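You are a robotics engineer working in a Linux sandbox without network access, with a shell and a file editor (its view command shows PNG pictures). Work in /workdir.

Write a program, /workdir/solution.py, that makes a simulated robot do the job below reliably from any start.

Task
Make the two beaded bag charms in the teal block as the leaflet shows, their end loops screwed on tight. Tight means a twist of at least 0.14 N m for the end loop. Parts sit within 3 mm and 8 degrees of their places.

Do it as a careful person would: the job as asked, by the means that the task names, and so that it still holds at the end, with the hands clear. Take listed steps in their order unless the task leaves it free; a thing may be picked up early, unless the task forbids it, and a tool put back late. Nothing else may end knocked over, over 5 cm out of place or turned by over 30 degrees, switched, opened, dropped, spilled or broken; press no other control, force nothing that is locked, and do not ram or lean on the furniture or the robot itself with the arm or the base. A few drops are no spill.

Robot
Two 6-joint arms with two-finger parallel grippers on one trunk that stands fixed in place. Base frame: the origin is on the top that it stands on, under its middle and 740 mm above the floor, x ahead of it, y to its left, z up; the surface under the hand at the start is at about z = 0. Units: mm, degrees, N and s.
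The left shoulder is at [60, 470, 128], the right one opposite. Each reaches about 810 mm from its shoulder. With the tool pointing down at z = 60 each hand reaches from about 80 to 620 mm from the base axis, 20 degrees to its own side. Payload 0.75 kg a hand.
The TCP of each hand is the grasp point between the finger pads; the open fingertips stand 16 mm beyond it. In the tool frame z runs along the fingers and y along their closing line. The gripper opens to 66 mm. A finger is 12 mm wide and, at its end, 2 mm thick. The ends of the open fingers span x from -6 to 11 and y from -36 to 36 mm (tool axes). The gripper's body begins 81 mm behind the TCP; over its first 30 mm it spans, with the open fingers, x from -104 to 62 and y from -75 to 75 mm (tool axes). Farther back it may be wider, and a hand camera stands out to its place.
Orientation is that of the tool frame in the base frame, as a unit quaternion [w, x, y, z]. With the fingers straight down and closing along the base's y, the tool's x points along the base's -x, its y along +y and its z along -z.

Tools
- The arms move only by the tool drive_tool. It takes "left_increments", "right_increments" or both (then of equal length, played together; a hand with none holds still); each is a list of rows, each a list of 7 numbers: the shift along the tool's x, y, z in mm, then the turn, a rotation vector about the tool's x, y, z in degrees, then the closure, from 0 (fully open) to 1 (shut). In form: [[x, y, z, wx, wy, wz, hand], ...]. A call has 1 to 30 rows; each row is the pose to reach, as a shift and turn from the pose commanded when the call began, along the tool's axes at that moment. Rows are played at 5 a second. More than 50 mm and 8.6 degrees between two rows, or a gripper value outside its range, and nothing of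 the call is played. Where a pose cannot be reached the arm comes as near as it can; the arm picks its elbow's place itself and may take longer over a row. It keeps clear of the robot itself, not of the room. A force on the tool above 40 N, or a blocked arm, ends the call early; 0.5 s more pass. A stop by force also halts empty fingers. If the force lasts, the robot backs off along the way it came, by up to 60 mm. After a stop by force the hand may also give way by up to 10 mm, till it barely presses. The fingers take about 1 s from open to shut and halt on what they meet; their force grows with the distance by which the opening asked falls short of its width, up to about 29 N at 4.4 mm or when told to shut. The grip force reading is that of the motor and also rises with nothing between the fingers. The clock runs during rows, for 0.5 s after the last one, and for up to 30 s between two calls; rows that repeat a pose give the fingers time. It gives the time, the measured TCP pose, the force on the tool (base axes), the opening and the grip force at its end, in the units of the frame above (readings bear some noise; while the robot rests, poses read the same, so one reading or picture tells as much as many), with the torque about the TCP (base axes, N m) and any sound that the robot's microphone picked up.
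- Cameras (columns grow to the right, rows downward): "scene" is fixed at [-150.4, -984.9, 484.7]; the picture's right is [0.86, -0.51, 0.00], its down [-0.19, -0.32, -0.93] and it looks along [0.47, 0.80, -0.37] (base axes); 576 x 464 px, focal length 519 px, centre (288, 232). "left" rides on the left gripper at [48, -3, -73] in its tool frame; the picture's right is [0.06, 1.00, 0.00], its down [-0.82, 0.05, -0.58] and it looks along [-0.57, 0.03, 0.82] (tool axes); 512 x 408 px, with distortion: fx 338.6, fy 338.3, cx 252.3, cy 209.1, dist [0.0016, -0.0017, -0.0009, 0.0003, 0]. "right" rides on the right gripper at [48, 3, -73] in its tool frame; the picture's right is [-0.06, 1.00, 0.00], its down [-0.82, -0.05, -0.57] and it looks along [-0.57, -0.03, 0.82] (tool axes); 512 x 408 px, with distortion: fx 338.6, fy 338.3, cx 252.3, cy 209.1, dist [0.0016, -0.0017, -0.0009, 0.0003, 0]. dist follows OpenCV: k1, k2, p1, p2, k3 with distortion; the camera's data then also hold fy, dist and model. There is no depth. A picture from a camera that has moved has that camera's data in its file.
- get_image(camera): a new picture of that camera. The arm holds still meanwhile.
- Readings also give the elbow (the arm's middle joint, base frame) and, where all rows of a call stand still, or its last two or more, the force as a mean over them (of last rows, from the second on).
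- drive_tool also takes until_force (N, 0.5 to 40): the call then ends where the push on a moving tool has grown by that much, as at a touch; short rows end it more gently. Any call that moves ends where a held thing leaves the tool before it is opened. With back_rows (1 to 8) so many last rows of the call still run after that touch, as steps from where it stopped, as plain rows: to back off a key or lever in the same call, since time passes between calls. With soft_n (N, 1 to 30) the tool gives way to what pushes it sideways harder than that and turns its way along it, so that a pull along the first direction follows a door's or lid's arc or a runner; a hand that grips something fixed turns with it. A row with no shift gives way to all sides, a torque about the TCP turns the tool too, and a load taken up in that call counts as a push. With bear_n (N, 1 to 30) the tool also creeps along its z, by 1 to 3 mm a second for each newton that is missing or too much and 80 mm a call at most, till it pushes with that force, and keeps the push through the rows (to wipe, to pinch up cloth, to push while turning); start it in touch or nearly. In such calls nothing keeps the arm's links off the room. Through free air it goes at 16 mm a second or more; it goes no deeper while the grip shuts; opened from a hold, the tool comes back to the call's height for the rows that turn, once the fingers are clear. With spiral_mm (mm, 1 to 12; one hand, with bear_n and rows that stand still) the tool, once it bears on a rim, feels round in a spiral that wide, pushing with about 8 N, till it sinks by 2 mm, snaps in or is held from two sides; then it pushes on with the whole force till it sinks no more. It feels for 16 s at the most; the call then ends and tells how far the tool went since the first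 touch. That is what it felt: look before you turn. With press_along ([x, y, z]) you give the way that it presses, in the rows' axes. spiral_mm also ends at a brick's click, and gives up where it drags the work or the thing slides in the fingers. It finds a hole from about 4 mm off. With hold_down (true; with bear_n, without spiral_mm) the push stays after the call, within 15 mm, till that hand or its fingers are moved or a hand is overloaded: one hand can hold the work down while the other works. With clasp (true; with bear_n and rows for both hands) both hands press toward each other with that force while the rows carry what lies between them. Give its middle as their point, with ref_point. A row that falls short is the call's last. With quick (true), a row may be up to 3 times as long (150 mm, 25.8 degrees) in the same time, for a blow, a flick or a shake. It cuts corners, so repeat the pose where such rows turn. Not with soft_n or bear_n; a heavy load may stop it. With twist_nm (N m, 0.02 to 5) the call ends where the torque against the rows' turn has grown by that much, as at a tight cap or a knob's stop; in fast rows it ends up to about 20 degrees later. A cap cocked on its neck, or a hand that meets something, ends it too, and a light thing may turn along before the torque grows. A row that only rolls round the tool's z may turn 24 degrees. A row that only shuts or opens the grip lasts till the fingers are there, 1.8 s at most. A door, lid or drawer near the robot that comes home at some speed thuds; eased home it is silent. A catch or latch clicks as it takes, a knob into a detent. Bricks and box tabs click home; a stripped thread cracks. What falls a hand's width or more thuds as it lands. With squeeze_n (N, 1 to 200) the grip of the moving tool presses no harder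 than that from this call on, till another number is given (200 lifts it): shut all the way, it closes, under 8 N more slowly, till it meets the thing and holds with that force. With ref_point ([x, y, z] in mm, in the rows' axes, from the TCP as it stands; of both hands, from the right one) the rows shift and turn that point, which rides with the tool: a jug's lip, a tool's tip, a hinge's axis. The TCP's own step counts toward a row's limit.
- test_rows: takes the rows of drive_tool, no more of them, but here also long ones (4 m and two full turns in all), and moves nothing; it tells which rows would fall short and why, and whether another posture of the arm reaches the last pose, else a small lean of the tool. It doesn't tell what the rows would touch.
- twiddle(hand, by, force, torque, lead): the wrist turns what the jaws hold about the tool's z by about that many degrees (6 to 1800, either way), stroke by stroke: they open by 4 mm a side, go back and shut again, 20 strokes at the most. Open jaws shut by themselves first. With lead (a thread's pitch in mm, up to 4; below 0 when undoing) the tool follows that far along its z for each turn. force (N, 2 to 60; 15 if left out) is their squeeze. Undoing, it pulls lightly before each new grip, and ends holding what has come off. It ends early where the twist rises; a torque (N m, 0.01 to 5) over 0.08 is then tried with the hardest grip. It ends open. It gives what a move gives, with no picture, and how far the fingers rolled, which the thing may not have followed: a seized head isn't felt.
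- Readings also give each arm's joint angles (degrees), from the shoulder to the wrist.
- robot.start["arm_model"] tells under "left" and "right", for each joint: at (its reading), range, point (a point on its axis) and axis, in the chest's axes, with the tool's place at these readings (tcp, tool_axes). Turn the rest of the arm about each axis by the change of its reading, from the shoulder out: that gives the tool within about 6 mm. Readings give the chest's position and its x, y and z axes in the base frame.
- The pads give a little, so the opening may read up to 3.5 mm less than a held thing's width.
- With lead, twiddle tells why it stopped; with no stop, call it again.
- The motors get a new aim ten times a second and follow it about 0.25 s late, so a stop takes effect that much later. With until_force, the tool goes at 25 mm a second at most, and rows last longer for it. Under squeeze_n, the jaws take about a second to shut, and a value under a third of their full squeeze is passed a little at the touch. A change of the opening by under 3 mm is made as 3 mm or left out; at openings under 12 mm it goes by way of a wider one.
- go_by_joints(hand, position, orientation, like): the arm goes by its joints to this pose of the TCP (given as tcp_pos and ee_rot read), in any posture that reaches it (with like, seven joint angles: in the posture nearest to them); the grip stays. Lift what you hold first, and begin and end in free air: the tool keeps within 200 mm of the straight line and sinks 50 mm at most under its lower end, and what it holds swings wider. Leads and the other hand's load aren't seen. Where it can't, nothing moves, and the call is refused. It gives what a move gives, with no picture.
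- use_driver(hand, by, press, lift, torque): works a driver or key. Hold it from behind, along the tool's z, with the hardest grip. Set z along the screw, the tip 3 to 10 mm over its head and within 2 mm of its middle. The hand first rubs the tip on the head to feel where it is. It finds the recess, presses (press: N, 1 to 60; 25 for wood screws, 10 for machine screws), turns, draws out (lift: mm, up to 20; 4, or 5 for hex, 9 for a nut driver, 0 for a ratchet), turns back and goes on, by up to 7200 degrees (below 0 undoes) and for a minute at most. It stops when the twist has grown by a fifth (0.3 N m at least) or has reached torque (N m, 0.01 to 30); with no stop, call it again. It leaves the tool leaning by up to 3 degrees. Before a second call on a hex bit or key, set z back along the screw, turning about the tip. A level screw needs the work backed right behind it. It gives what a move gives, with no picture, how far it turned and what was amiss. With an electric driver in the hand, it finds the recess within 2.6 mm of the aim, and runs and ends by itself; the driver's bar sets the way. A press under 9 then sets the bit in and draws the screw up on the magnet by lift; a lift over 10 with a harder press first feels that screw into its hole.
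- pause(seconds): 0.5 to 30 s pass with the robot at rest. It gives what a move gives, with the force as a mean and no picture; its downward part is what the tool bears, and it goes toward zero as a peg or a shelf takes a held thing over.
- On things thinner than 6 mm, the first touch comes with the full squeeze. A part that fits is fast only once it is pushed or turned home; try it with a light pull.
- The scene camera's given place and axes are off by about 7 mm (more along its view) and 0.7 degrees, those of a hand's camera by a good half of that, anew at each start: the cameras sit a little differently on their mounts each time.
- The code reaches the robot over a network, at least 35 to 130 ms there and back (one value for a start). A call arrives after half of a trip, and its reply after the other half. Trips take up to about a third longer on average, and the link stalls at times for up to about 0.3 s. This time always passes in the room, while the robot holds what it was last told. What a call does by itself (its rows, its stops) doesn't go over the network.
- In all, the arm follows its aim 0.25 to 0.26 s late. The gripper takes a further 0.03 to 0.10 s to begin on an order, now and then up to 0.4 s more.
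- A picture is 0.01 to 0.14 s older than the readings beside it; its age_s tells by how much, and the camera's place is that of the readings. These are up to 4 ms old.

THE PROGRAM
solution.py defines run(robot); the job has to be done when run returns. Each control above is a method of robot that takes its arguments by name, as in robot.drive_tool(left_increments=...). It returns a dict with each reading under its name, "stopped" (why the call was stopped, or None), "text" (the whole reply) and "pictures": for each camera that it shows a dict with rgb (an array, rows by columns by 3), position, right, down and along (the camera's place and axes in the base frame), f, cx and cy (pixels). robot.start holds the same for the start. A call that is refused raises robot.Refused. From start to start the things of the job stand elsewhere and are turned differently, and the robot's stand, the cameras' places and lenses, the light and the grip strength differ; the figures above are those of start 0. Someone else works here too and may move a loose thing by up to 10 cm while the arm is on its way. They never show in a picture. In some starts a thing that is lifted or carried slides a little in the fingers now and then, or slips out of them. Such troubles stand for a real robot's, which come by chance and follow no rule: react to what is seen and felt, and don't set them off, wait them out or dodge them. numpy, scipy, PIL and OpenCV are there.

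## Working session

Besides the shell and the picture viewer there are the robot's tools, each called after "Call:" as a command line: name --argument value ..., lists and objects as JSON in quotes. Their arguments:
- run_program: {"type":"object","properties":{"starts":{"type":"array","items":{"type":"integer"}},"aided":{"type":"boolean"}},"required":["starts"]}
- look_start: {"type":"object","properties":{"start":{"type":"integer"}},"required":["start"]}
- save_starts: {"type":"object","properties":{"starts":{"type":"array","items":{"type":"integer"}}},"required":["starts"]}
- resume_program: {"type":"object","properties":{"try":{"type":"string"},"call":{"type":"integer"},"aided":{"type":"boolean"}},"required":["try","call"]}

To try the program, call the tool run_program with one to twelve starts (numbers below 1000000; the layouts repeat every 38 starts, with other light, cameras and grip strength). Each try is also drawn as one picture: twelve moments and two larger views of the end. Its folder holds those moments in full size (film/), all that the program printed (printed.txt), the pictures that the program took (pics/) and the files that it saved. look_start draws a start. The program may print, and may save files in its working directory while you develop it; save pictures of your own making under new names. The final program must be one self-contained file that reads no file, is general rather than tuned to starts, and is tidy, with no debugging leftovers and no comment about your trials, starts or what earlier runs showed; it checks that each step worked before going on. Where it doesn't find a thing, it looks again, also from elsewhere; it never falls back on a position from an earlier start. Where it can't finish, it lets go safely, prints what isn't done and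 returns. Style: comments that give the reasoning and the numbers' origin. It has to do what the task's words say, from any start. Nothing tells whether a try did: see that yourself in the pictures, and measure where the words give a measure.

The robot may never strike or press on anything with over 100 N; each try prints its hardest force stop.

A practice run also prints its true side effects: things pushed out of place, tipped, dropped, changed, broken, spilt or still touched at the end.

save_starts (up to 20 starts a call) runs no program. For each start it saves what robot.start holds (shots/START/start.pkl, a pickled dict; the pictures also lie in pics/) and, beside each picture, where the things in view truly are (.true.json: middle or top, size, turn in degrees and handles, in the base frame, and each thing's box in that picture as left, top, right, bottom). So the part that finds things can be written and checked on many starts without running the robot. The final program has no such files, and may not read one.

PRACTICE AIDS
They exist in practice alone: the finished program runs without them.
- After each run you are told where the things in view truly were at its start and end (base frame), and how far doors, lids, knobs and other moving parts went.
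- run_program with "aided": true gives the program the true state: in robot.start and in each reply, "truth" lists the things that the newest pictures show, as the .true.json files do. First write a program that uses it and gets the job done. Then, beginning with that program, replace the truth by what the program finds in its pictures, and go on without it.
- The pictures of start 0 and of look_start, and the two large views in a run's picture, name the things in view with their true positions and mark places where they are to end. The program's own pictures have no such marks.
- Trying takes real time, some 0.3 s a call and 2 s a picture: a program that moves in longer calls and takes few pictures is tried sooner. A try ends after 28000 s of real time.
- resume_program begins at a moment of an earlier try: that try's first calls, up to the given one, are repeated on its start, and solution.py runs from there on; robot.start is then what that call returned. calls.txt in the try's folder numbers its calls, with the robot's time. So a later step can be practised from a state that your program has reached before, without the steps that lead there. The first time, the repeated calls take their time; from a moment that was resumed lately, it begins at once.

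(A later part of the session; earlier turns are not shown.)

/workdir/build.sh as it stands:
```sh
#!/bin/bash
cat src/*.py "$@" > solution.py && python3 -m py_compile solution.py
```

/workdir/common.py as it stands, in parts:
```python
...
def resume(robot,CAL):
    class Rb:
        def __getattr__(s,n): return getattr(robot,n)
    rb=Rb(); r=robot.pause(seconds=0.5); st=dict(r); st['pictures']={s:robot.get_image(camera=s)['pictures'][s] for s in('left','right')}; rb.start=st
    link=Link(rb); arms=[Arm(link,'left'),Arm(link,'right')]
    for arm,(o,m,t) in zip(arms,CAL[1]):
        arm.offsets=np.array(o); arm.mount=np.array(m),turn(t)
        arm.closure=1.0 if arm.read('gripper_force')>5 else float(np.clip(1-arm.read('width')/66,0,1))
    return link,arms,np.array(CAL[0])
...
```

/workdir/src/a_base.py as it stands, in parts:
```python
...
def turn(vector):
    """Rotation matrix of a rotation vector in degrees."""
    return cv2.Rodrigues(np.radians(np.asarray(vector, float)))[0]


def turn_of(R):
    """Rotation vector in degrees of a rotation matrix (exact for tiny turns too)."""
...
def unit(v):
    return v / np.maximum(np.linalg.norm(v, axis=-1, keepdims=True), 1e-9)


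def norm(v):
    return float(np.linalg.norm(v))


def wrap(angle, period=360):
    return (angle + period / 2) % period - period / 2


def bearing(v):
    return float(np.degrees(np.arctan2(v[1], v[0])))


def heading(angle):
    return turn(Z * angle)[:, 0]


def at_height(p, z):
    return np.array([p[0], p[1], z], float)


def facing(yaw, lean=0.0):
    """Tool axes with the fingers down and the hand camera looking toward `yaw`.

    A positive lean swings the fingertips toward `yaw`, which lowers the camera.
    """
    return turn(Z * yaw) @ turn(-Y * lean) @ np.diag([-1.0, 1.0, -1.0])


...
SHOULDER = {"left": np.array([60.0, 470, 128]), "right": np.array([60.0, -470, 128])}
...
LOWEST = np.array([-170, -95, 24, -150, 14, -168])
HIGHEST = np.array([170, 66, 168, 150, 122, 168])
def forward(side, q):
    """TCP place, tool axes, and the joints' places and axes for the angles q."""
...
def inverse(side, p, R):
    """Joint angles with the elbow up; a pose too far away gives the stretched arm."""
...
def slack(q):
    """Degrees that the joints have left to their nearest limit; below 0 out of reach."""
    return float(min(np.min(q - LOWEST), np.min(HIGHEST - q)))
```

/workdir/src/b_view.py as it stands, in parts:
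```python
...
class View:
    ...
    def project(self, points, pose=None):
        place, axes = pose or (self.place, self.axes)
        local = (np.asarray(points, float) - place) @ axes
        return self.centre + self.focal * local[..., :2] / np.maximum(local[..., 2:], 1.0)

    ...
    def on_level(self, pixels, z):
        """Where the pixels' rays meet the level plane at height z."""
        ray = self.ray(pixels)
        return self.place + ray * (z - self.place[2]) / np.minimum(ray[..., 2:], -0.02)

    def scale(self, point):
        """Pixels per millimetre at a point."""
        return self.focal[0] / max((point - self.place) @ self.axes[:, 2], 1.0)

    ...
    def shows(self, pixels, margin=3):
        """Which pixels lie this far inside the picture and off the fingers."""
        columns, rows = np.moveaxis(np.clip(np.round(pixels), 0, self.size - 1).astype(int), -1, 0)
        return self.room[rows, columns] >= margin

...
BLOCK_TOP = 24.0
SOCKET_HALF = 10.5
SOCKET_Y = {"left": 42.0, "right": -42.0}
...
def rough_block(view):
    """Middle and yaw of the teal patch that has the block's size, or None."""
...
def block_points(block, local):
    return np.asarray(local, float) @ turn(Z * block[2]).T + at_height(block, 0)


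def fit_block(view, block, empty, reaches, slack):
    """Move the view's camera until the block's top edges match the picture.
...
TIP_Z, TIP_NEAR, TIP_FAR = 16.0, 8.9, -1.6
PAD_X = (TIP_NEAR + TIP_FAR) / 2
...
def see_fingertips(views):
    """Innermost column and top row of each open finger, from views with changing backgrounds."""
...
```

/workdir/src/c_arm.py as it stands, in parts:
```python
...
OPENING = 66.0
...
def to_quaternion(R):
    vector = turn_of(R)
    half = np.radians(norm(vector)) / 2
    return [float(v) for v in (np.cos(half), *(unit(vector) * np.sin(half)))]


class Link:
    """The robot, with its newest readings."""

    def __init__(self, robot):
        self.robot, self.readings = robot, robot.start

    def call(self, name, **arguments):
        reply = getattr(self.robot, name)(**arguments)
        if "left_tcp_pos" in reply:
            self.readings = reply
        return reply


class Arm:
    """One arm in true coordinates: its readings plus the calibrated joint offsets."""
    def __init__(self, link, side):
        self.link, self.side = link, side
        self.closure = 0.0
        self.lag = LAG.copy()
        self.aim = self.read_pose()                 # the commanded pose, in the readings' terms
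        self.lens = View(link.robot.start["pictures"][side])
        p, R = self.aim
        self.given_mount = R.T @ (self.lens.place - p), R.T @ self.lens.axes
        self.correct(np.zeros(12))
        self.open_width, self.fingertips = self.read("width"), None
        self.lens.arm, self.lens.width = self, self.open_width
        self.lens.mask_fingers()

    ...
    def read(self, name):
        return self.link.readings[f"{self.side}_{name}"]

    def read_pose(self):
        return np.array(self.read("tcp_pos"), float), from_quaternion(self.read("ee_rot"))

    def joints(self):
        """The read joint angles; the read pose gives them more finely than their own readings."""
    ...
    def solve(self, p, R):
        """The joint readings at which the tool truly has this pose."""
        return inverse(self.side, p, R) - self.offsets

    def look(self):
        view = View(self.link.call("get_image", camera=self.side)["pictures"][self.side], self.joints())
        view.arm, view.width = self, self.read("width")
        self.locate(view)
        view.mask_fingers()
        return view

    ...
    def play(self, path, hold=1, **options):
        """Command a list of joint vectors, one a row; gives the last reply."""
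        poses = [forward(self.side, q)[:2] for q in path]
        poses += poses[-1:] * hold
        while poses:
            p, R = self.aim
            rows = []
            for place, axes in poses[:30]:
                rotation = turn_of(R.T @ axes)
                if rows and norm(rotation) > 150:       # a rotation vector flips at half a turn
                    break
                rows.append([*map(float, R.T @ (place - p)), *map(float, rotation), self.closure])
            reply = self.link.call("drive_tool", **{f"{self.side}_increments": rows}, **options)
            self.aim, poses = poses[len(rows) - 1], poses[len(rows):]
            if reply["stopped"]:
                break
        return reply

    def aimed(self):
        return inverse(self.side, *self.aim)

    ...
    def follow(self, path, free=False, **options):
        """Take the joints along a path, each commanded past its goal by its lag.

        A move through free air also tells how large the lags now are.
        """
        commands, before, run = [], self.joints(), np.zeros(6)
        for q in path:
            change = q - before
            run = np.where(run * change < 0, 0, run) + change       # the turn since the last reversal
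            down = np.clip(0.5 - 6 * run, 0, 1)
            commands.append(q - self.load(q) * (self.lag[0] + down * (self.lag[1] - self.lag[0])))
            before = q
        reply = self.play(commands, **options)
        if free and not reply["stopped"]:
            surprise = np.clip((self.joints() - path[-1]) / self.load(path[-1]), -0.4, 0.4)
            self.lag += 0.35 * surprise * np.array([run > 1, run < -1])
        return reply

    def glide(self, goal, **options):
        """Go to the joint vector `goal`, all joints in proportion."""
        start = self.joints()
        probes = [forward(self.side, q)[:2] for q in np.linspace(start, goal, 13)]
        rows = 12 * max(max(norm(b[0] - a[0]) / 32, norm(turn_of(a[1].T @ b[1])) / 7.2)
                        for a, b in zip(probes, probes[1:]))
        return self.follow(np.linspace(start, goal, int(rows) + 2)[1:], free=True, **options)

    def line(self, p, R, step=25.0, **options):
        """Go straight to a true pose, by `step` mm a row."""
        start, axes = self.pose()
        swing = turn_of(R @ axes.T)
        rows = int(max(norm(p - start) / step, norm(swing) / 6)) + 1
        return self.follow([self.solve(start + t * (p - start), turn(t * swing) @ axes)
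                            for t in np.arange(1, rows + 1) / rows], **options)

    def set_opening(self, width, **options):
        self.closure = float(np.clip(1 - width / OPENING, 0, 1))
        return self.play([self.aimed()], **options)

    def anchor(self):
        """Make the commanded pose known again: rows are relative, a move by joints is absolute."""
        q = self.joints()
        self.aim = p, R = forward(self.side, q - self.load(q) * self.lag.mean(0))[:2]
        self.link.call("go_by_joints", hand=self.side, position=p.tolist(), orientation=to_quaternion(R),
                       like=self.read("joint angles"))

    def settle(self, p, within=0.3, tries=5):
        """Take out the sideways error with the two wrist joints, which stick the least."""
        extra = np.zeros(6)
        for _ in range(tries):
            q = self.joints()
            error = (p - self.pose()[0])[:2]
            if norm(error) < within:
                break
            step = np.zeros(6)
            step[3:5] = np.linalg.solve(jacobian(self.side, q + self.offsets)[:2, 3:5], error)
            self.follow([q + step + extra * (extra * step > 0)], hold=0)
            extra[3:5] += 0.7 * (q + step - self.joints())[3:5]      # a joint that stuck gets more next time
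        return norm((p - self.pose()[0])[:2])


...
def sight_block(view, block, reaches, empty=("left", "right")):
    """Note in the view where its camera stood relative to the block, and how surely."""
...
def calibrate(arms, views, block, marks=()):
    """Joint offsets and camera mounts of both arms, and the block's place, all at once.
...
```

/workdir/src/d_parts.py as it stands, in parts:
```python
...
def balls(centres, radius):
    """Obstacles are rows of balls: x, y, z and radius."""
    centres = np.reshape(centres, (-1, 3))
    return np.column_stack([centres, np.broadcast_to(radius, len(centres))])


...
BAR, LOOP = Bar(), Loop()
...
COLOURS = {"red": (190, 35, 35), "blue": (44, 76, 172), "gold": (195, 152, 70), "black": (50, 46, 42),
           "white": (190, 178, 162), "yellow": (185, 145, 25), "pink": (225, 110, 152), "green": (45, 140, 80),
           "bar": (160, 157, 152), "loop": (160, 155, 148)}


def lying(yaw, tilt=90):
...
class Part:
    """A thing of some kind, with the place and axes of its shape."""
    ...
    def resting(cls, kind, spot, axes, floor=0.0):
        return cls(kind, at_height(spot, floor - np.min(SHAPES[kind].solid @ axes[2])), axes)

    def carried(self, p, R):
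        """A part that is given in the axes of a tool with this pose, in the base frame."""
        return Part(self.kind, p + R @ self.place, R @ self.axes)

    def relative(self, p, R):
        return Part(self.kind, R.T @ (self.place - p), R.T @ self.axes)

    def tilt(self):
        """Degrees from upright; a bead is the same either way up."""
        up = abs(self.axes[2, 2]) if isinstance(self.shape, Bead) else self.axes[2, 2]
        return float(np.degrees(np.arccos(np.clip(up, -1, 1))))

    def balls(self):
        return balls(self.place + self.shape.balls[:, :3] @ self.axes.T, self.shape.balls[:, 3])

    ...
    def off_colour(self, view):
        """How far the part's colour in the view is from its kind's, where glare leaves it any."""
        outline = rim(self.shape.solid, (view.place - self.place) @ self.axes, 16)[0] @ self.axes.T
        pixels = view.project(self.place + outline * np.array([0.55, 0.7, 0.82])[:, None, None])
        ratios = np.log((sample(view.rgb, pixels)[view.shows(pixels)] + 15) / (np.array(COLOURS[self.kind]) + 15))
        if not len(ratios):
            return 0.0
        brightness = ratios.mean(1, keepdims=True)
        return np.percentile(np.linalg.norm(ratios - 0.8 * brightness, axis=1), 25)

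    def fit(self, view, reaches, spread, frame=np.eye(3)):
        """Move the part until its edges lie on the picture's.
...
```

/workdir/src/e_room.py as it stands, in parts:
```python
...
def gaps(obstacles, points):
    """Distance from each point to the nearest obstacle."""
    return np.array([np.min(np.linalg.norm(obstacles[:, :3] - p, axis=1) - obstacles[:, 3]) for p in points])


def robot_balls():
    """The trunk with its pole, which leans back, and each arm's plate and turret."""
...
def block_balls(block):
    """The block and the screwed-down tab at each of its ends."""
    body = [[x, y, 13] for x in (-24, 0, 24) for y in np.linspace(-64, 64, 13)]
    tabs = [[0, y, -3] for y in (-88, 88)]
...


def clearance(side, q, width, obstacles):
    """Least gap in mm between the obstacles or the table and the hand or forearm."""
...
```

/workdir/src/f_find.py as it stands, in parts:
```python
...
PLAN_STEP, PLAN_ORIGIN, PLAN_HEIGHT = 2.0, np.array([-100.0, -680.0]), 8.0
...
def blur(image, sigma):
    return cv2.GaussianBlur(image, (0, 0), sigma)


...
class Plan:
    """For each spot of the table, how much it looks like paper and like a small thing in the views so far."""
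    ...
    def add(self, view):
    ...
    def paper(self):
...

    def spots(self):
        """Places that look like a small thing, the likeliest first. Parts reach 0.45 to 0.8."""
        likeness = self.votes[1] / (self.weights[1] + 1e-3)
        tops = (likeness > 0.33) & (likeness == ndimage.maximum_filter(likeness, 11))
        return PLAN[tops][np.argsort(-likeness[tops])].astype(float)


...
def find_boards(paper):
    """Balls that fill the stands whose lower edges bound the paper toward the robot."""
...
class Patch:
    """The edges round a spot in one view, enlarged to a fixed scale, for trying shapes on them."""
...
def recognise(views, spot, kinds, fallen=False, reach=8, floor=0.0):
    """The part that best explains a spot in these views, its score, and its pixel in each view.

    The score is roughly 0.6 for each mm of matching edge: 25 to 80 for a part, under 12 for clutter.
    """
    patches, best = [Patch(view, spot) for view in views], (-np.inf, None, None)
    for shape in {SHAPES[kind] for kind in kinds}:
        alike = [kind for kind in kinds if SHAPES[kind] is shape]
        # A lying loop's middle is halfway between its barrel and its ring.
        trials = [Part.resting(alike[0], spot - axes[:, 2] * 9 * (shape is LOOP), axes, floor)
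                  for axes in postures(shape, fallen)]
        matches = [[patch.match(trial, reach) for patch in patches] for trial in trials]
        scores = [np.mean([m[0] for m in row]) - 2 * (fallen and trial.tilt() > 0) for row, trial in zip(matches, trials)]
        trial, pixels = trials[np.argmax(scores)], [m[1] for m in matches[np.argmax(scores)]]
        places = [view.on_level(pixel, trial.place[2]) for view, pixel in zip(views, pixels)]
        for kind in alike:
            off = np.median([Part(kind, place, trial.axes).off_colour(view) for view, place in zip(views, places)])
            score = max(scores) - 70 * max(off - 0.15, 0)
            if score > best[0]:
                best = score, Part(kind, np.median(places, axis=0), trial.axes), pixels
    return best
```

View /workdir/tmp/a.png

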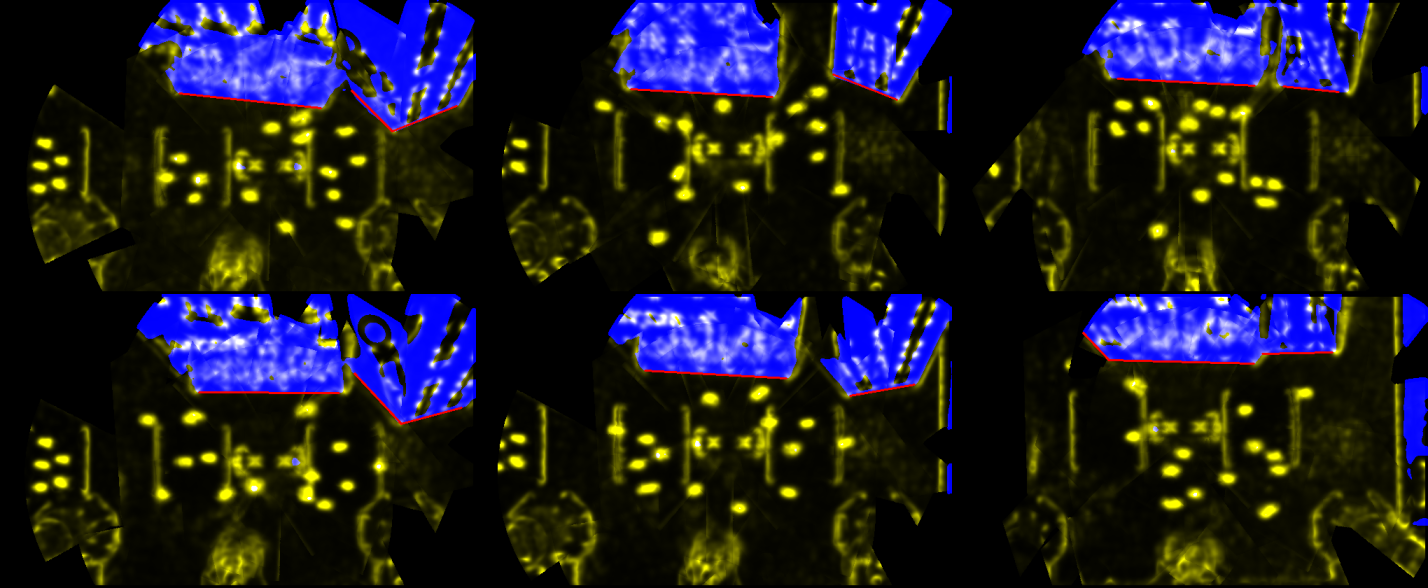

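```bash
cd /workdir; python3 - <<'E'
s=open('src/d_parts.py').read()
s=s.replace('''        """How far the part's colour in the view is from its kind's, where glare leaves it any."""''','''        """How far the part's colour in the view is from its kind's.

        Glare may whiten all but a quarter of a part; a pale one has to be pale nearly all over.
        """''')
s=s.replace("axis=1), 25)","axis=1), 65 if self.kind in PALE else 25)")
s=s.replace('''"loop": (160, 155, 148)}
''','''"loop": (160, 155, 148)}
PALE = ("white", "bar", "loop")
''')
s=s.replace('"white": (190, 178, 162)','"white": (185, 170, 152)').replace('"bar": (160, 157, 152)','"bar": (150, 142, 132)').replace('"loop": (160, 155, 148)','"loop": (155, 148, 138)')
open('src/d_parts.py','w').write(s)
s=open('src/f_find.py').read()
s=s.replace("likeness = self.votes[1] / (self.weights[1] + 1e-3)\n        tops = (likeness > 0.33)","likeness = blur(self.votes[1] / (self.weights[1] + 1e-3), 3)\n        tops = (likeness > 0.28)").replace("Parts reach 0.45 to 0.8","Parts reach 0.4 to 0.7")
s=s.replace("max(off - 0.15, 0)","max(off - 0.2, 0)")
open('src/f_find.py','w').write(s)
s=open('src/c_arm.py').read()
s=s.replace('''class Link:''','''class Trouble(Exception):
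    """A step went wrong in a way that another try may mend."""


class Link:''')
s=s.replace('''            if reply["stopped"]:
                break
        return reply
''','''            if reply["stopped"]:
                self.anchor()
                raise Trouble(reply["stopped"])
''')
s=s.replace('''one a row; gives the last reply."""''','''one a row."""''')
s=s.replace('''        reply = self.play(commands, **options)
        if free and not reply["stopped"]:''','''        self.play(commands, **options)
        if free:''').replace('''run < -1])
        return reply
''','''run < -1])
''')
s=s.replace("        return self.follow(np.linspace","        self.follow(np.linspace").replace('''        return self.follow([self.solve(start + t * (p - start), turn(t * swing) @ axes)
                            for t''','''        self.follow([self.solve(start + t * (p - start), turn(t * swing) @ axes)
                     for t''').replace("        return self.play([self.aimed()], **options)","        self.play([self.aimed()], **options)")
s=s.replace('''        self.link.call("go_by_joints", hand=self.side, position=p.tolist(), orientation=to_quaternion(R),
                       like=self.read("joint angles"))
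''','''        try:
            self.link.call("go_by_joints", hand=self.side, position=p.tolist(), orientation=to_quaternion(R),
                           like=self.read("joint angles"))
        except self.link.robot.Refused:
            self.aim = self.read_pose()
''')
s=s.replace("        self.closure = 0.0\n","        self.closure = 0.0\n        self.held = None                            # the part in the fingers, in tool axes\n")
s=s.replace('''extra[3:5] += 0.7 * (q + step''','''extra[3:5] += 0.5 * (q + step''')
open('src/c_arm.py','w').write(s)
E
python3 b8.py | grep -v '^ '
cat > src/g_cell.py <<'E'


# ------------------------------------------------- getting about and looking

LOOKOUT = 310.0             # a height at which the fingers pass over the stands
TABLE = np.array([[x, y, PLAN_HEIGHT] for x in range(-60, 660, 25) for y in range(-600, 601, 25)])


class GiveUp(Exception):
    """The job cannot go on."""


class Cell:
    """The two arms and what is known of their surroundings."""

    def __init__(self, robot):
        self.link = Link(robot)
        self.arms = [Arm(self.link, side) for side in SHOULDER]
        self.active = None                          # the arm that is not parked
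        self.block, self.fixed = None, robot_balls()
        self.loose, self.stacks = [], {name: [] for name in SOCKET_Y}
        self.views = []                             # those that the calibration rests on

    def obstacles(self, but=None):
        parts = self.loose + self.stacks["left"] + self.stacks["right"]
        return np.vstack([self.fixed] + [part.balls() for part in parts if part is not but])

    def travel(self, arm, p, R, hold=1):
        """Go to a pose by the lowest route that keeps well clear, with the other arm parked."""
        if self.active not in (None, arm):
            self.park(self.active)
        self.active = arm
        obstacles, width = self.obstacles(), max(arm.read("width"), OPENING * (1 - arm.closure))
        start, goal = arm.joints() + arm.offsets, inverse(arm.side, p, R)

        def lifted(q, height):
            place, axes = forward(arm.side, q)[:2]
            if place[2] > height - 10:
                return q
            return np.clip(inverse(arm.side, at_height(place, height), axes), LOWEST, HIGHEST)

        def risk(route):
            # A degree of a joint moves the hand's farthest corner by about these mm.
            steps = [q for a, b in zip(route, route[1:])
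                     for q in np.linspace(a, b, int(np.abs(b - a) @ [8, 8, 6, 3, 3, 2] / 20) + 1, endpoint=False)]
            return sum(max(35 - clearance(arm.side, q, width, obstacles), 0) ** 3 for q in steps)

        routes = [[start, lifted(start, height), lifted(goal, height), goal] for height in (0, 110, 170, 240, LOOKOUT)]
        route = routes[np.argmin([risk(route) + 3000 * i for i, route in enumerate(routes)])]
        for before, q in zip(route, route[1:]):
            if q is not before:
                arm.glide(q - arm.offsets, hold=hold if q is goal else 0)

    def park(self, arm):
        side = np.sign(SHOULDER[arm.side][1])
        self.travel(arm, np.array([250, side * 430, LOOKOUT]), facing(-side * 15), hold=0)
        self.active = None

    def look_from(self, arm, p, R):
        self.travel(arm, p, R, hold=2)
        return arm.look()

    def lookouts(self, arm):
        """High poses of an arm, each with its joint angles and the table spots that it shows."""
        found, side = [], np.sign(SHOULDER[arm.side][1])
        for x, y, yaw in itertools.product((130, 220, 310, 400, 490), (20, 140, 260, 380, 500), range(0, 360, 45)):
            p, R = np.array([x, side * y, LOOKOUT]), facing(yaw, 8)
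            q = inverse(arm.side, p, R)
            if (slack(q) > 3 and norm((p - SHOULDER[arm.side])[:2]) > 190
                    and clearance(arm.side, q, OPENING, robot_balls()) > 45):
                camera = p + R @ arm.mount[0], R @ arm.mount[1]
                distance = np.linalg.norm(TABLE - camera[0], axis=1)
                shown = arm.lens.shows(arm.lens.project(TABLE, camera), 22) & (distance < 600)
                found.append((arm, p, R, q, shown * np.minimum(450 / distance, 1)))
        return found

    def scan(self, arms, interest):
        """Views from the lookouts that show the most of what is still of interest, one by one."""
        options = [option for arm in arms for option in self.lookouts(arm)]
        while options:
            effort = [np.abs(q - arm.joints()).max() + 200 * (arm is not self.active) for arm, _, _, q, _ in options]
            gains = np.array([option[4] for option in options]) @ interest
            arm, p, R, _, shown = options.pop(np.argmax(gains / (600 + np.array(effort))))
            arm.closure = 0.0
            interest *= 1 - 0.7 * shown
            yield self.look_from(arm, p, R)

    def aim_camera(self, arm, target, R, distance, row):
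        """The TCP place at which the target shows at this distance, on this row of the picture."""
        ray = unit(np.array([0, (row - arm.lens.centre[1]) / arm.lens.focal[1], 1]))
        return target - R @ (arm.mount[0] + arm.mount[1] @ ray * distance)

    def recalibrate(self, marks=()):
        """Calibrate, find the block afresh in every view that can show it, and calibrate again."""
        self.block = calibrate(self.arms, self.views, self.block, marks)
        for view in self.views:
            view.sighting = None
            if view.scale(at_height(self.block, BLOCK_TOP)) > 0.55:
                sight_block(view, self.block, (14, 8, 4, 2, 2))
        self.block = calibrate(self.arms, self.views, self.block, marks)
        note("calibration", self.block, sum(bool(v.sighting) for v in self.views), len(marks), np.abs(calibrate.fit.fun).max())  # DEV

    def survey(self):
        """Find the block, calibrate both arms on it, and find the stands."""
        for arm in self.arms:
            p, R = arm.pose()
            arm.line(at_height(p, LOOKOUT), R, hold=0)
            self.park(arm)
            arm.anchor()
        interest = np.exp(-np.linalg.norm((TABLE[:, :2] - [270, -40]) / [350, 480], axis=1) ** 4)
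        guesses = []
        for arm in self.arms:
            own = interest * np.clip(0.6 + TABLE[:, 1] * np.sign(SHOULDER[arm.side][1]) / 400, 0.1, 1)
            views = []
            for view in self.scan([arm], own):
                views.append(view)
                guess = rough_block(view)
                if guess is not None:
                    sight_block(view, guess, (20, 12, 8, 4, 2, 2))
                    guesses += [guess] * bool(view.sighting)
                if len(views) >= 5:
                    if any(view.sighting for view in views):
                        break
                    middle = np.median(guesses, axis=0)[:2] if guesses else [270, -40]
                    own += np.exp(-np.linalg.norm((TABLE[:, :2] - middle) / (90 if guesses else 200), axis=1) ** 2)
                if len(views) == 20:
                    raise GiveUp("the teal block was not found")
            arm.fingertips = see_fingertips(views)
            self.views += views
        self.block = np.median(guesses, axis=0)
        self.recalibrate()
        self.note_fixed(Plan(self.views))
        for arm in self.arms[::-1]:
            self.study_block(arm)
            arm.fingertips = see_fingertips([view for view in self.views if view.arm is arm])
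        self.recalibrate()

    def note_fixed(self, plan):
        self.fixed = np.vstack([robot_balls(), block_balls(self.block), find_boards(plan.paper())])

    def study_block(self, arm):
        """Four close views of the block with the wrist turned and bent in different ways."""
        middle, side = at_height(self.block, BLOCK_TOP), np.sign(SHOULDER[arm.side][1])
        outward, taken = bearing(middle - SHOULDER[arm.side]), 0
        for yaw, lean, distance in ((-90, 0, 225), (-40, 25, 240), (0, 0, 215), (60, 0, 230), (-45, 5, 220),
                                    (30, 25, 240), (-15, 15, 290), (0, 35, 260), (20, 10, 260)):
            R = facing(outward + side * yaw, lean)
            p = self.aim_camera(arm, middle, R, distance, 125)
            q = inverse(arm.side, p, R)
            if taken < 4 and slack(q) > 0 and clearance(arm.side, q, OPENING, self.fixed) > 30:
                # Until the parts are known, the fingers stay above the height of a standing bar.
                self.views.append(self.look_from(arm, at_height(p, max(p[2], 145)), R))
                taken += 1

    def identify(self, plan, wanted, near, radius, fallen, least):
        """Move the wanted kinds that show in `least` views of the plan to the loose parts; gives their marks."""
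        found, known = [], self.obstacles()
        for spot in plan.spots():
            beyond = norm((spot - near)[:2]) - radius
            views = [v for v in plan.views if v.scale(spot) > 0.5 and v.shows(v.project(spot), 16 * v.scale(spot))]
            if beyond < 120 and len(views) >= least and gaps(known, [spot])[0] > 6:
                views = sorted(views, key=lambda view: -view.scale(spot))[:8]
                score, part, _ = recognise(views[:5], spot, set(wanted), fallen)
                found.append((score - 0.2 * max(beyond, 0), part, views))
        marks = []
        for score, part, views in sorted(found, key=lambda entry: -entry[0]):
            if score > 16 and part.kind in wanted and gaps(self.obstacles(), [part.place])[0] > 2:
                note("found", part.kind, part.place, round(part.tilt()), round(score), len(views))  # DEV
                wanted.remove(part.kind)
                self.loose.append(part)
                matches = [(view, *Patch(view, part.place).match(part, 6)) for view in views]
                marks.append((part, [(view, pixel) for view, own, pixel in matches if own > 0.5 * score]))
        return marks

    def search(self, wanted, near, radius, fallen, views=(), most=16):
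        """Look round `near`, then ever farther, until all the wanted kinds are among the loose parts."""
        plan, marks = Plan(views), []
        distance = np.linalg.norm((TABLE - near)[:, :2], axis=1)
        interest = (np.exp(-(distance / radius) ** 4) + 0.03 * np.exp(-distance / 300)) * (gaps(self.fixed, TABLE) > 8)
        for view in views:
            interest *= 1 - 0.7 * view.shows(view.project(TABLE), 22) * (np.linalg.norm(TABLE - view.place, axis=1) < 600)
        scan = self.scan(self.arms, interest)
        for count in range(most + 1):
            if count:
                plan.add(next(scan))
            if not fallen:
                self.note_fixed(plan)
            if count % 2 == 0 and plan.views:
                marks += self.identify(plan, wanted, near, radius + 25 * count * fallen, fallen, 2 if count < 8 else 1)
            if not wanted:
                break
        return plan.views, marks

    def take_stock(self, kinds):
        """Find all the parts, and refine the calibration with them, over the whole table."""
        wanted = list(kinds)
        self.views, marks = self.search(wanted, at_height(self.block, 0), 430, False, self.views)
        self.recalibrate([(part.place[2], rays) for part, rays in marks if len(rays) > 1])
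        self.note_fixed(Plan(self.views))
        for part, rays in marks:
            if rays:
                part.place = np.mean([view.on_level(pixel, part.place[2]) for view, pixel in rays], axis=0)
E
cat > src/h_job.py <<'E'


# ------------------------------------------------------------------ the job

# The leaflet's steps: both bars, then the beads layer by layer, then both end loops.
PATTERN = {"left": ["bar", "red", "gold", "white", "black", "pink", "loop"],
           "right": ["bar", "green", "black", "blue", "gold", "yellow", "loop"]}
SOCKET_FLOOR = 14.0
LEANS = (-42, 52)           # beyond these the camera or the housing opposite it meets the table
TIPS = np.array([[TIP_FAR, 0, TIP_Z], [TIP_NEAR, 0, TIP_Z]])
PITCH = 0.75
TIGHT = 0.2                 # the reading that stands for well over 0.14 N m: the wrist's friction adds about 0.04


def opening_for(part):
    return part.shape.width + 17


def back_off(part):
    """How far behind its grip the hand stops to look: its fingers are then above the part."""
    return 112 if part.shape is BAR and part.tilt() < 45 else 60


def above_floor(p, R, floor):
    """The TCP place, raised if need be so that the fingertips stay 1 mm above the floor."""
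    return at_height(p, max(p[2], floor + 1 - np.min(TIPS @ R[2])))


def righted(R, part):
    """The tool axes nearest to R that hold this part, given in tool axes, upright."""
    axis = R @ part.axes[:, 2]
    axis *= np.sign(axis[2])
    return turn(unit(np.cross(axis, Z)) * np.degrees(np.arccos(min(axis[2], 1)))) @ R


class Grip:
    """One way to take a resting part: the pads are upright, and close across its axis."""

    def __init__(self, arm, part, yaw, lean):
        self.arm, self.part, self.yaw, self.lean = arm, part, yaw, lean
        self.R = facing(yaw, lean)
        point = part.shape.grip if lean == 0 and part.tilt() < 12 else np.array([PAD_X, 0, 13])
        self.p = above_floor(part.place - self.R @ point, self.R, 0.0)
        # How the part leans, counted like the tool's lean.
        axis = part.axes[:, 2] * (np.sign(part.axes[2, 2] + 1e-6) if isinstance(part.shape, Bead) else 1)
        self.tipped = np.degrees(np.arctan2(-axis @ heading(yaw), axis[2])) if part.tilt() > 12 else 0.0

    def standing_lean(self):
        """The lean at which the hand sets the part down upright, or None."""
        for tipped in [self.tipped] + [self.tipped - 180 * np.sign(self.tipped)] * isinstance(self.part.shape, Bead):
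            if LEANS[0] <= self.lean - tipped <= LEANS[1]:
                return self.lean - tipped
        return None


class Job(Cell):
    def __init__(self, robot):
        super().__init__(robot)
        self.tips = {}                              # each rod's tip as each arm last saw it

    def socket(self, name, z):
        return block_points(self.block, [0, SOCKET_Y[name], z])

    # ---- planning

    def room(self, arm, p, R, part, obstacles):
        """The least clearance at a pose, on the way in along the fingers and on the way up from it."""
        least = 25.0
        for way in (0 * Z, -R[:, 2] * back_off(part), -R[:, 2] * back_off(part) / 2, -R[:, 2] * 15, Z * 35):
            q = inverse(arm.side, p + way, R)
            least = min(least, clearance(arm.side, q, opening_for(part), obstacles)) if slack(q) > 0 else -99
            if least < 0:
                break
        return least

    def grips(self, part, arms, leans, obstacles):
        """The grips that are within reach and clear of everything else, the best first."""
        if part.tilt() < 12:
            yaws = bearing(part.axes[:, 0]) + np.array(part.shape.grip_yaws)
        else:
            yaws = bearing(part.axes[:, 2]) + np.array([0, 180])
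        if part.shape is BAR:
            obstacles = np.vstack([obstacles, part.balls()[4:]])
        found = []
        for arm in arms:
            now = arm.joints()
            for yaw, lean in itertools.product(yaws, leans):
                grip = Grip(arm, part, yaw, lean)
                room = self.room(arm, grip.p, grip.R, part, obstacles)
                if room > 4:
                    q = inverse(arm.side, grip.p, grip.R)
                    # Room counts most, then an easy posture and a short way.
                    grip.cost = (100 / room + max(10 - slack(q), 0) / 3 + abs(lean) / 20 + abs(q[5]) / 100
                                 + np.abs(q - now).max() / 100 + (arm is not self.active))
                    found.append(grip)
        return sorted(found, key=lambda grip: grip.cost)

    def arms_at(self, name):
        """The arms that can work with upright fingers all the way down a socket's rod."""
        return [arm for arm in self.arms
                if all(slack(inverse(arm.side, self.socket(name, z), facing(bearing(self.socket(name, 0) - SHOULDER[arm.side])))) > 0
                       for z in (35, 175))]

    def plan_move(self, part, arms, goal):
        """A grip and a pose in which to set the part down, so that one of `arms` can then take it upright.

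        Where no grip can stand it up, it is first laid down at a place and heading where one can.
        """
        obstacles = self.obstacles(part)
        leans = (0, 15, -15, 30, -30, 45) if part.tilt() < 12 else (0, 25, -20, 50, -40)
        grips = self.grips(part, self.arms, leans, obstacles)
        standing = [grip for grip in grips if grip.standing_lean() is not None]
        for grip, lean in [(g, g.standing_lean()) for g in standing[:4]] + [(g, g.lean) for g in grips[:3]]:
            pose = self.plan_rest(grip.arm, part.relative(grip.p, grip.R), lean, arms, goal, obstacles)
            if pose:
                return grip, pose
        raise Trouble(f"no way to move the {part.kind}")

    def resting_pose(self, held, spot, R):
        p = Part.resting(held.kind, spot, R @ held.axes).place - R @ held.place
        return above_floor(p, R, -1.0), R

    def plan_rest(self, arm, held, lean, arms, goal, obstacles):
        """A pose with this lean that sets a held part on a free spot near `goal`, ready for the next grip."""
        spots = TABLE[np.linalg.norm((TABLE - at_height(self.block, 0))[:, :2], axis=1) < 330]
        spots = spots[spots[:, 0] > 60]
        free = gaps(obstacles, spots)
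        order = np.argsort(np.linalg.norm(spots - goal, axis=1) - 4 * np.minimum(free, 70))
        for spot in spots[order][free[order] > 35][:150]:
            outward = bearing(spot - SHOULDER[arm.side])
            for yaw in (90, -90, 60, -60, 120, -120, 0, 30, -30):
                p, R = self.resting_pose(held, spot, facing(outward + yaw, lean))
                if self.room(arm, p, R, held.carried(p, R), obstacles) > 9 and slack(inverse(arm.side, p, R)) > 5:
                    part = held.carried(p, R)
                    if part.tilt() < 12:
                        following = self.grips(part, arms, (0,), obstacles)
                    else:
                        following = [grip for grip in self.grips(part, self.arms, (50, -40), obstacles)
                                     if grip.standing_lean() is not None and grip.cost < 16]
                    if following:
                        return p, R
        return None

    # ---- taking and setting down

    def find_again(self, part, view):
        """Correct a part's pose from a close view; tells whether it is there."""
        for fallen in (False, True):
            if fallen or part.tilt() < 12 or part.shape is LOOP:
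                fallen = fallen or (part.shape is LOOP and part.tilt() < 12)
                middle = part.place + part.axes[:, 2] * 9 * (part.shape is LOOP)
                score, seen, _ = recognise([view], middle, [part.kind], fallen, 14)
                tipping = 0.1 if seen.tilt() == 0 else 12 if isinstance(part.shape, Bead) else 2
                frame = turn(Z * bearing(seen.axes[:, 0]))
                match = seen.fit(view, (5, 3, 2), (3, 3, 0.1, tipping, 12 if seen.tilt() else 0.1, 8), frame)
                note("again", part.kind, seen.place, seen.place - part.place, round(seen.tilt()), round(score), round(match, 2), round(seen.off_colour(view), 2))  # DEV
                keep("hover", view, seen)  # DEV
                if score > 15 and match > 0.5:
                    part.place, part.axes = seen.place, seen.axes
                    return True
        return False

    def look_for(self, part, near):
        """Search for a part that is not where it should be."""
        if part in self.loose:
            self.loose.remove(part)
        self.search([part.kind], near, 130, True)

    def hover(self, grip):
        """Look at the part from behind the grip; gives the same grip on the part as seen, or None if it has to be planned anew."""
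        part, before = grip.part, Part(grip.part.kind, grip.part.place, grip.part.axes)
        grip.arm.closure = 1 - opening_for(part) / OPENING
        view = self.look_from(grip.arm, grip.p - grip.R[:, 2] * back_off(part), grip.R)
        if not self.find_again(part, view):
            self.look_for(part, part.place)
            return None
        if norm(part.place - before.place) > 14 or abs(part.tilt() - before.tilt()) > 15:
            return None
        if part.tilt() > 12:
            swing = wrap(bearing(part.axes[:, 2]) - grip.yaw, 180)
        else:
            swing = min(wrap(bearing(part.axes[:, 0]) + np.array(part.shape.grip_yaws) - grip.yaw), key=abs)
        grip = Grip(grip.arm, part, grip.yaw + swing, grip.lean)
        return grip if abs(swing) < 20 and self.room(grip.arm, grip.p, grip.R, part, self.obstacles(part)) > 2 else None

    def take(self, grip):
        arm, part, p, R = grip.arm, grip.part, grip.p, grip.R
        arm.line(p - R[:, 2] * (back_off(part) - 22), R, hold=0)
        arm.line(p - R[:, 2] * 10, R, free=True, hold=0)
        arm.line(p, R, step=5)
        note("down", part.kind, arm.pose()[0] - p)  # DEV
        if arm.pose()[0][2] > p[2] + 4:
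            raise Trouble(f"the fingers met something at the {part.kind}")
        arm.set_opening(0)
        width = arm.read("width")
        note("gripped", width, arm.read("gripper_force"))  # DEV
        if not part.shape.width - 3.5 < width < part.shape.width + 1.5:
            raise Trouble(f"the {part.kind} is not in the fingers as it should be")
        # The pads have centred the part and turned it to face them.
        arm.held = part.relative(*arm.pose())
        arm.held.place[1] = 0
        arm.held.axes = R.T @ part.axes
        self.loose.remove(part)
        keep("gripped", arm.look(), arm.held.carried(*arm.pose()))  # DEV
        arm.line(p + Z * 35, R, hold=0)

    def check_held(self, arm, view=None):
        """Make sure that the part is still in the fingers, and see how it sits there now."""
        held = arm.held
        if arm.read("width") < 3:
            raise Trouble(f"the {held.kind} slipped out")
        if view is not None:
            part = held.carried(*view.tool)
            match = part.fit(view, (8, 5, 3, 2), (2, 0.3, 1, 0.5, 4, 2), view.tool[1])
            arm.held = part.relative(*view.tool)
            note("held", held.kind, held.place, arm.held.place - held.place, turn_of(arm.held.axes @ held.axes.T), round(match, 2))  # DEV
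            keep("held", view, part)  # DEV

    def set_down(self, arm, p, R):
        spot = p + R @ arm.held.place
        self.travel(arm, p + Z * 35, R, hold=2)
        self.check_held(arm, arm.look())
        p, R = self.resting_pose(arm.held, spot, R)
        arm.line(p + Z * 8, R, free=True, hold=0)
        arm.line(p - Z, R, step=4)
        note("set down", arm.pose()[0] - p)  # DEV
        part = arm.held.carried(*arm.pose())
        part = Part.resting(part.kind, part.place, part.axes)
        arm.held = None
        self.loose.append(part)
        arm.set_opening(opening_for(part))
        arm.line(p - R[:, 2] * back_off(part) if part.shape is BAR else p + Z * 45, R, hold=0)

    def fetch(self, kind, name):
        """Get a part of this kind upright into the upright fingers of an arm that reaches the socket."""
        arms, goal = self.arms_at(name), self.socket(name, 0)
        if not arms:
            raise GiveUp("the block is out of reach")
        for _ in range(12):
            alike = [part for part in self.loose if part.kind == kind]
            if not alike:
                self.search([kind], goal, 400, True)
                if not any(part.kind == kind for part in self.loose):
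                    raise GiveUp(f"no {kind} was found")
                continue
            # Of two alike, each bar gets the one on its own side.
            part = max(alike, key=lambda part: part.place[1] * SOCKET_Y[name])
            direct = self.grips(part, arms, (0,), self.obstacles(part)) if part.tilt() < 12 else []
            grip, rest = (direct[0], None) if direct else self.plan_move(part, arms, goal)
            note("fetch", kind, name, grip.arm.side, part.place, round(grip.yaw), grip.lean, round(grip.cost, 1), rest and rest[0])  # DEV
            grip = self.hover(grip)
            if grip:
                self.take(grip)
                if not rest:
                    return grip.arm
                self.set_down(grip.arm, *rest)
        raise Trouble(f"the {kind} could not be taken")

    # ---- the three ways of putting a part in its place

    def working_axes(self, arm, name, yaws, heights, roll=None):
        """Of these headings, the clearest for upright work over a socket, with little rolling or a given roll."""
        others = [part.balls() for part in self.loose + sum((s for n, s in self.stacks.items() if n != name), [])]
        obstacles = np.vstack([self.fixed[self.fixed[:, 2] > BLOCK_TOP]] + others)

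        def cost(yaw):
            poses = [inverse(arm.side, self.socket(name, z), facing(yaw)) for z in heights]
            room = min(clearance(arm.side, q, 36, obstacles) for q in poses)
            turning = abs(poses[0][5] - (arm.joints()[5] if roll is None else roll))
            return 100 * (abs(poses[0][5]) > 150) + max(20 - room, 0) + turning / 60

        return facing(min(yaws, key=cost))

    def seat(self, arm, name):
        """Put the held bar into its socket.

        It has only half a millimetre of play, so it goes in tipped, one corner first,
        is pushed into the socket's corner, and is straightened on its way down.
        """
        R = self.working_axes(arm, name, self.block[2] + np.arange(0, 360, 90), (40, 100))
        view = self.look_from(arm, self.socket(name, BLOCK_TOP + 9 + 50) - R @ arm.held.place, R)
        self.check_held(arm, view)
        place, axes = view.place, view.axes
        if fit_block(view, self.block, [n for n in SOCKET_Y if not self.stacks[n]], (12, 8, 4, 2, 2), (3, 0.3)) is None:
            note("no block fit", fit_block.share)  # DEV
        mouth = place + axes @ view.axes.T @ (self.socket(name, BLOCK_TOP) - view.place)
        square = turn(Z * (self.block[2] + turn_of(axes @ view.axes.T)[2]))
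        note("mouth", mouth - self.socket(name, BLOCK_TOP), turn_of(axes @ view.axes.T))  # DEV
        view.place, view.axes = place, axes
        held = arm.held
        R = righted(R, held)
        R = turn(Z * wrap(bearing(square[:, 0]) - bearing(R @ held.axes[:, 0]), 90)) @ R
        diagonal = square @ [1, 1, 0]
        tipped = turn(unit(np.cross(Z, diagonal)) * 10) @ R
        corner = held.place + R.T @ (10 * diagonal - 9 * Z)

        def tipped_at(inset, height):
            return mouth + diagonal * (SOCKET_HALF - inset) + Z * height - tipped @ corner

        arm.line(tipped_at(2.3, 12), tipped, free=True, hold=0)
        arm.line(tipped_at(2.3, -4), tipped, step=4)
        note("corner", arm.pose()[0] - tipped_at(2.3, 0))  # DEV
        arm.line(tipped_at(-1.8, -4.5), tipped, step=1.2)
        note("swept", arm.pose()[0] - tipped_at(0, 0))  # DEV
        seated = at_height(mouth, mouth[2] - BLOCK_TOP + SOCKET_FLOOR + 9) - R @ held.place
        arm.line(seated + Z * 4, R, step=1.5, hold=0)
        arm.line(seated - Z * 0.5, R, step=2)
        note("seated", arm.pose()[0] - seated)  # DEV
        if arm.pose()[0][2] > seated[2] + 4:
            raise Trouble("the bar did not enter its socket")
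        self.let_go(arm, name, Part("bar", self.socket(name, SOCKET_FLOOR + 9), square))

    def let_go(self, arm, name, part):
        """Open the fingers, rise off the rod, and see that the part sits in its place."""
        arm.held = None
        self.stacks[name].append(part)
        p, R = arm.pose()
        arm.set_opening(part.shape.width + 12)
        arm.line(at_height(p, 160), R, hold=2)
        view = arm.look()
        score, seen, _ = recognise([view], part.place, [part.kind], False, 6, part.place[2] - part.shape.height / 2)
        note("placed", part.kind, seen.place - part.place, round(score), round(seen.off_colour(view), 2))  # DEV
        keep("placed", view, seen)  # DEV

    def over_tip(self, arm, name, R, miss):
        """Bring the mouth of the held part's hole just above the rod's tip; gives the pose at which they meet."""
        tip = self.tips.get((arm, name), self.socket(name, SOCKET_FLOOR + 9 + BAR.TIP))
        lower = Z * arm.held.shape.height / 2
        view = self.look_from(arm, tip + lower + Z * 38 - R @ arm.held.place, R)
        self.check_held(arm, view)
        rod = Part("rod", tip - Z * BAR.TIP, np.eye(3))
        rod.place = view.on_level(Patch(view, tip).match(rod, 3)[1], rod.place[2]) if False else rod.place
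        match = rod.fit(view, (8, 5, 3, 2), (1.5, 1.5, 0.05, 0.05, 0.05, 0.05))
        note("rod", R.T @ (rod.place + Z * BAR.TIP - tip), round(match, 2))  # DEV
        keep("rod", view, rod)  # DEV
        tip = rod.place + Z * BAR.TIP
        if arm.held.carried(*view.tool).tilt() > 4:
            R = righted(R, arm.held)
        meeting = tip + lower - R @ (arm.held.place + miss)
        arm.line(meeting + Z * 10, R, step=12, free=True, hold=0)
        arm.line(meeting + Z * 3, R, step=4)
        first = arm.pose()[0] - meeting  # DEV
        arm.settle(meeting)
        note("over", first, arm.pose()[0] - meeting)  # DEV
        p, R = arm.pose()
        return at_height(p, meeting[2]), R

    def thread(self, arm, name):
        """Lead the held bead down its rod, onto what is already there."""
        kind, shape, top = arm.held.kind, arm.held.shape, self.stacks[name][-1]
        level = top.place[2] + top.shape.height / 2
        axes = self.working_axes(arm, name, range(0, 360, 15), (level + 16, 170))
        for miss in MISSES:
            p, R = self.over_tip(arm, name, axes, np.array([*miss, 0]))
            arm.line(p - Z * 5.5, R, step=3)
            note("entry", miss, arm.pose()[0] - p)  # DEV
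            if arm.pose()[0][2] < p[2] - 3:
                break
            arm.line(p + Z * 10, R, hold=0)
        else:
            raise Trouble(f"the {kind} bead did not go onto its rod")
        bottom = p - Z * (SOCKET_FLOOR + 9 + BAR.TIP - level - 0.8)
        arm.line(bottom, R, step=12)
        note("bottom", arm.pose()[0] - bottom)  # DEV
        self.let_go(arm, name, Part(kind, self.socket(name, level + shape.height / 2), np.eye(3)))

    def screw(self, arm, name):
        """Start the held loop on its thread and turn it until it is tight."""
        axes = self.working_axes(arm, name, range(0, 360, 15), (120, 170), roll=-110)
        for miss in MISSES:
            p, R = self.over_tip(arm, name, axes, np.array([*miss, 0]))
            arm.line(p - Z * 6, R, step=3)
            touch = arm.pose()[0][2]
            arm.line(p - Z * 7, turn(-Z * 100) @ R, hold=0)
            arm.line(p - Z * 7, turn(-Z * 200) @ R)
            note("started", miss, touch - p[2], arm.pose()[0] - p)  # DEV
            if arm.pose()[0][2] < p[2] - 3:
                break
            arm.line(p + Z * 12, arm.pose()[1], hold=0)
        else:
            raise Trouble("the end loop did not catch its thread")
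        arm.held = None
        p, R = arm.pose()
        arm.set_opening(24)
        arm.line(p + Z * 0.5, R)
        for _ in range(2):
            reply = self.link.call("twiddle", hand=arm.side, by=1800, force=20, torque=0.16, lead=PITCH)
            note("twiddle", [l for l in reply["text"].split("\n") if not l.startswith(("left_", "right_", "chest", "t:"))], arm.pose()[0] - p)  # DEV
            if reply["stopped"]:
                break
        arm.closure = 1 - arm.read("width") / OPENING
        arm.anchor()
        arm.set_opening(0)
        for _ in range(8):
            arm.play([arm.aimed() + np.eye(6)[5] * 2], hold=2)
            note("twist", arm.read("torque"), arm.read("width"), arm.joints()[5])  # DEV
            if arm.read("torque")[2] > TIGHT:
                break
        self.let_go(arm, name, Part("loop", self.socket(name, 111), np.eye(3)))

    # ---- the whole

    def recover(self):
        """After a trouble: get clear, and have the part on the table at a known place."""
        arm = self.active
        p, R = arm.pose()
        if arm.held is None:
            arm.set_opening(max(arm.read("width") + 12, 36))
        arm.line(p + Z * 40, R)
        if arm.held is not None and arm.read("width") < 3:
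            lost, arm.held = arm.held, None
            self.look_for(lost, p)
        elif arm.held is not None:
            lean = np.degrees(np.arcsin(R[2, 0]))
            rest = self.plan_rest(arm, arm.held, -lean, self.arms, p, self.obstacles())
            if rest is None:
                raise GiveUp(f"there is no free spot for the {arm.held.kind}")
            self.set_down(arm, *rest)

    def put(self, kind, name):
        for _ in range(6):
            try:
                arm = self.fetch(kind, name)
                {"bar": self.seat, "loop": self.screw}.get(kind, self.thread)(arm, name)
                return
            except Trouble as trouble:
                note("TROUBLE", trouble)  # DEV
                self.recover()
        raise GiveUp(f"the {kind} could not be put in its place")

    def make_charms(self):
        self.survey()
        self.take_stock(PATTERN["left"] + PATTERN["right"])
        for layer in zip(*PATTERN.values()):
            for kind, name in zip(layer, PATTERN):
                self.put(kind, name)
        self.park(self.active)


MISSES = ((0, 0), (1.3, 0), (-1.3, 0), (0, 1.3), (0, -1.3), (2.6, 0), (-2.6, 0))
E
cat > dev.py <<'E'

# ---- dev helpers
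import pickle, time, traceback
np.set_printoptions(precision=1, suppress=True, linewidth=200)
CALLS=[0]; KEPT=[]; NOTES=[]; JOB=[]; RAW={}
_call=Link.call
def _logged(self,name,**a):
    r=_call(self,name,**a); CALLS[0]+=1
    if name=='get_image': RAW['last']=(r['pictures'][a['camera']],r.get('truth'),CALLS[0])
    return r
Link.call=_logged
_look=Arm.look
def _look2(self):
    v=_look(self); v.raw=RAW['last']; RAW.setdefault('all',[]).append(v); return v
Arm.look=_look2
def note(*a):
    t=JOB[0].link.readings['t'] if JOB else 0
    NOTES.append(' '.join(map(str,(CALLS[0],'%.0f'%t)+a))); open('notes.txt','a').write(NOTES[-1]+'\n')
def keep(tag,view,part): KEPT.append((tag,view.raw[2],part.kind,part.place.copy(),part.axes.copy()))
def save(job):
    views=[dict(picture=v.raw[0],truth=v.raw[1],call=v.raw[2],q=v.q,side=v.arm.side,width=v.width) for v in RAW.get('all',[])]
    for v in views: v['picture']=dict(v['picture']); v['picture']['rgb']=cv2.imencode('.jpg',v['picture']['rgb'],[cv2.IMWRITE_JPEG_QUALITY,97,cv2.IMWRITE_JPEG_SAMPLING_FACTOR,cv2.IMWRITE_JPEG_SAMPLING_FACTOR_444])[1]
    pickle.dump(dict(views=views,kept=KEPT,errors=[a.errors for a in job.arms],block=job.block,start=job.link.robot.start),open('log.pkl','wb'))
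def run(robot):
    job=Job(robot); JOB.append(job)
    try: job.make_charms(); print('done')
    except Exception as e: note(traceback.format_exc()); print('FAILED',repr(e))
    finally:
        print('troubles:',[n for n in NOTES if 'TROUBLE' in n]); save(job)
E
./build.sh dev.py
```

```text
0 12 roun:red:52 end :loop:32 roun:blue:46 long:yellow:38 flat:gold:37 face:pink:47 flat:black:50 flat:black:42 face:green:37 flat:gold:34 end :loop:17 char:bar:75 char:bar:60 long:white:30
1 11 roun:red:52 roun:blue:52 end :loop:35 long:yellow:46 face:pink:34 flat:black:43 face:green:38 flat:black:43 long:white:25 end :loop:21 flat:gold:29 flat:gold:27 char:bar:52 char:bar:53
2 11 roun:red:54 roun:blue:48 face:green:41 flat:black:48 long:yellow:42 flat:black:46 end :loop:36 flat:gold:39 flat:gold:42 end :loop:34 face:pink:39 long:white:31 char:bar:79 char:bar:70
3 11 end :loop:40 roun:red:50 roun:blue:47 long:yellow:39 end :loop:43 flat:black:50 flat:gold:37 flat:black:43 face:pink:30 face:green:33 flat:gold:34 char:bar:77 char:bar:59 long:white:26 none:loop:20 none:white:14
4 9 roun:blue:51 face:green:43 end :loop:42 long:yellow:30 end :loop:36 flat:black:45 flat:gold:39 face:pink:44 flat:gold:44 flat:black:47 long:white:23 roun:red:50 char:bar:79 char:bar:81
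5 8 roun:red:54 roun:blue:46 end :loop:39 flat:black:51 flat:gold:36 face:green:41 flat:black:46 end :loop:37 flat:gold:30 long:white:25 long:yellow:25 char:bar:74 char:bar:70
```

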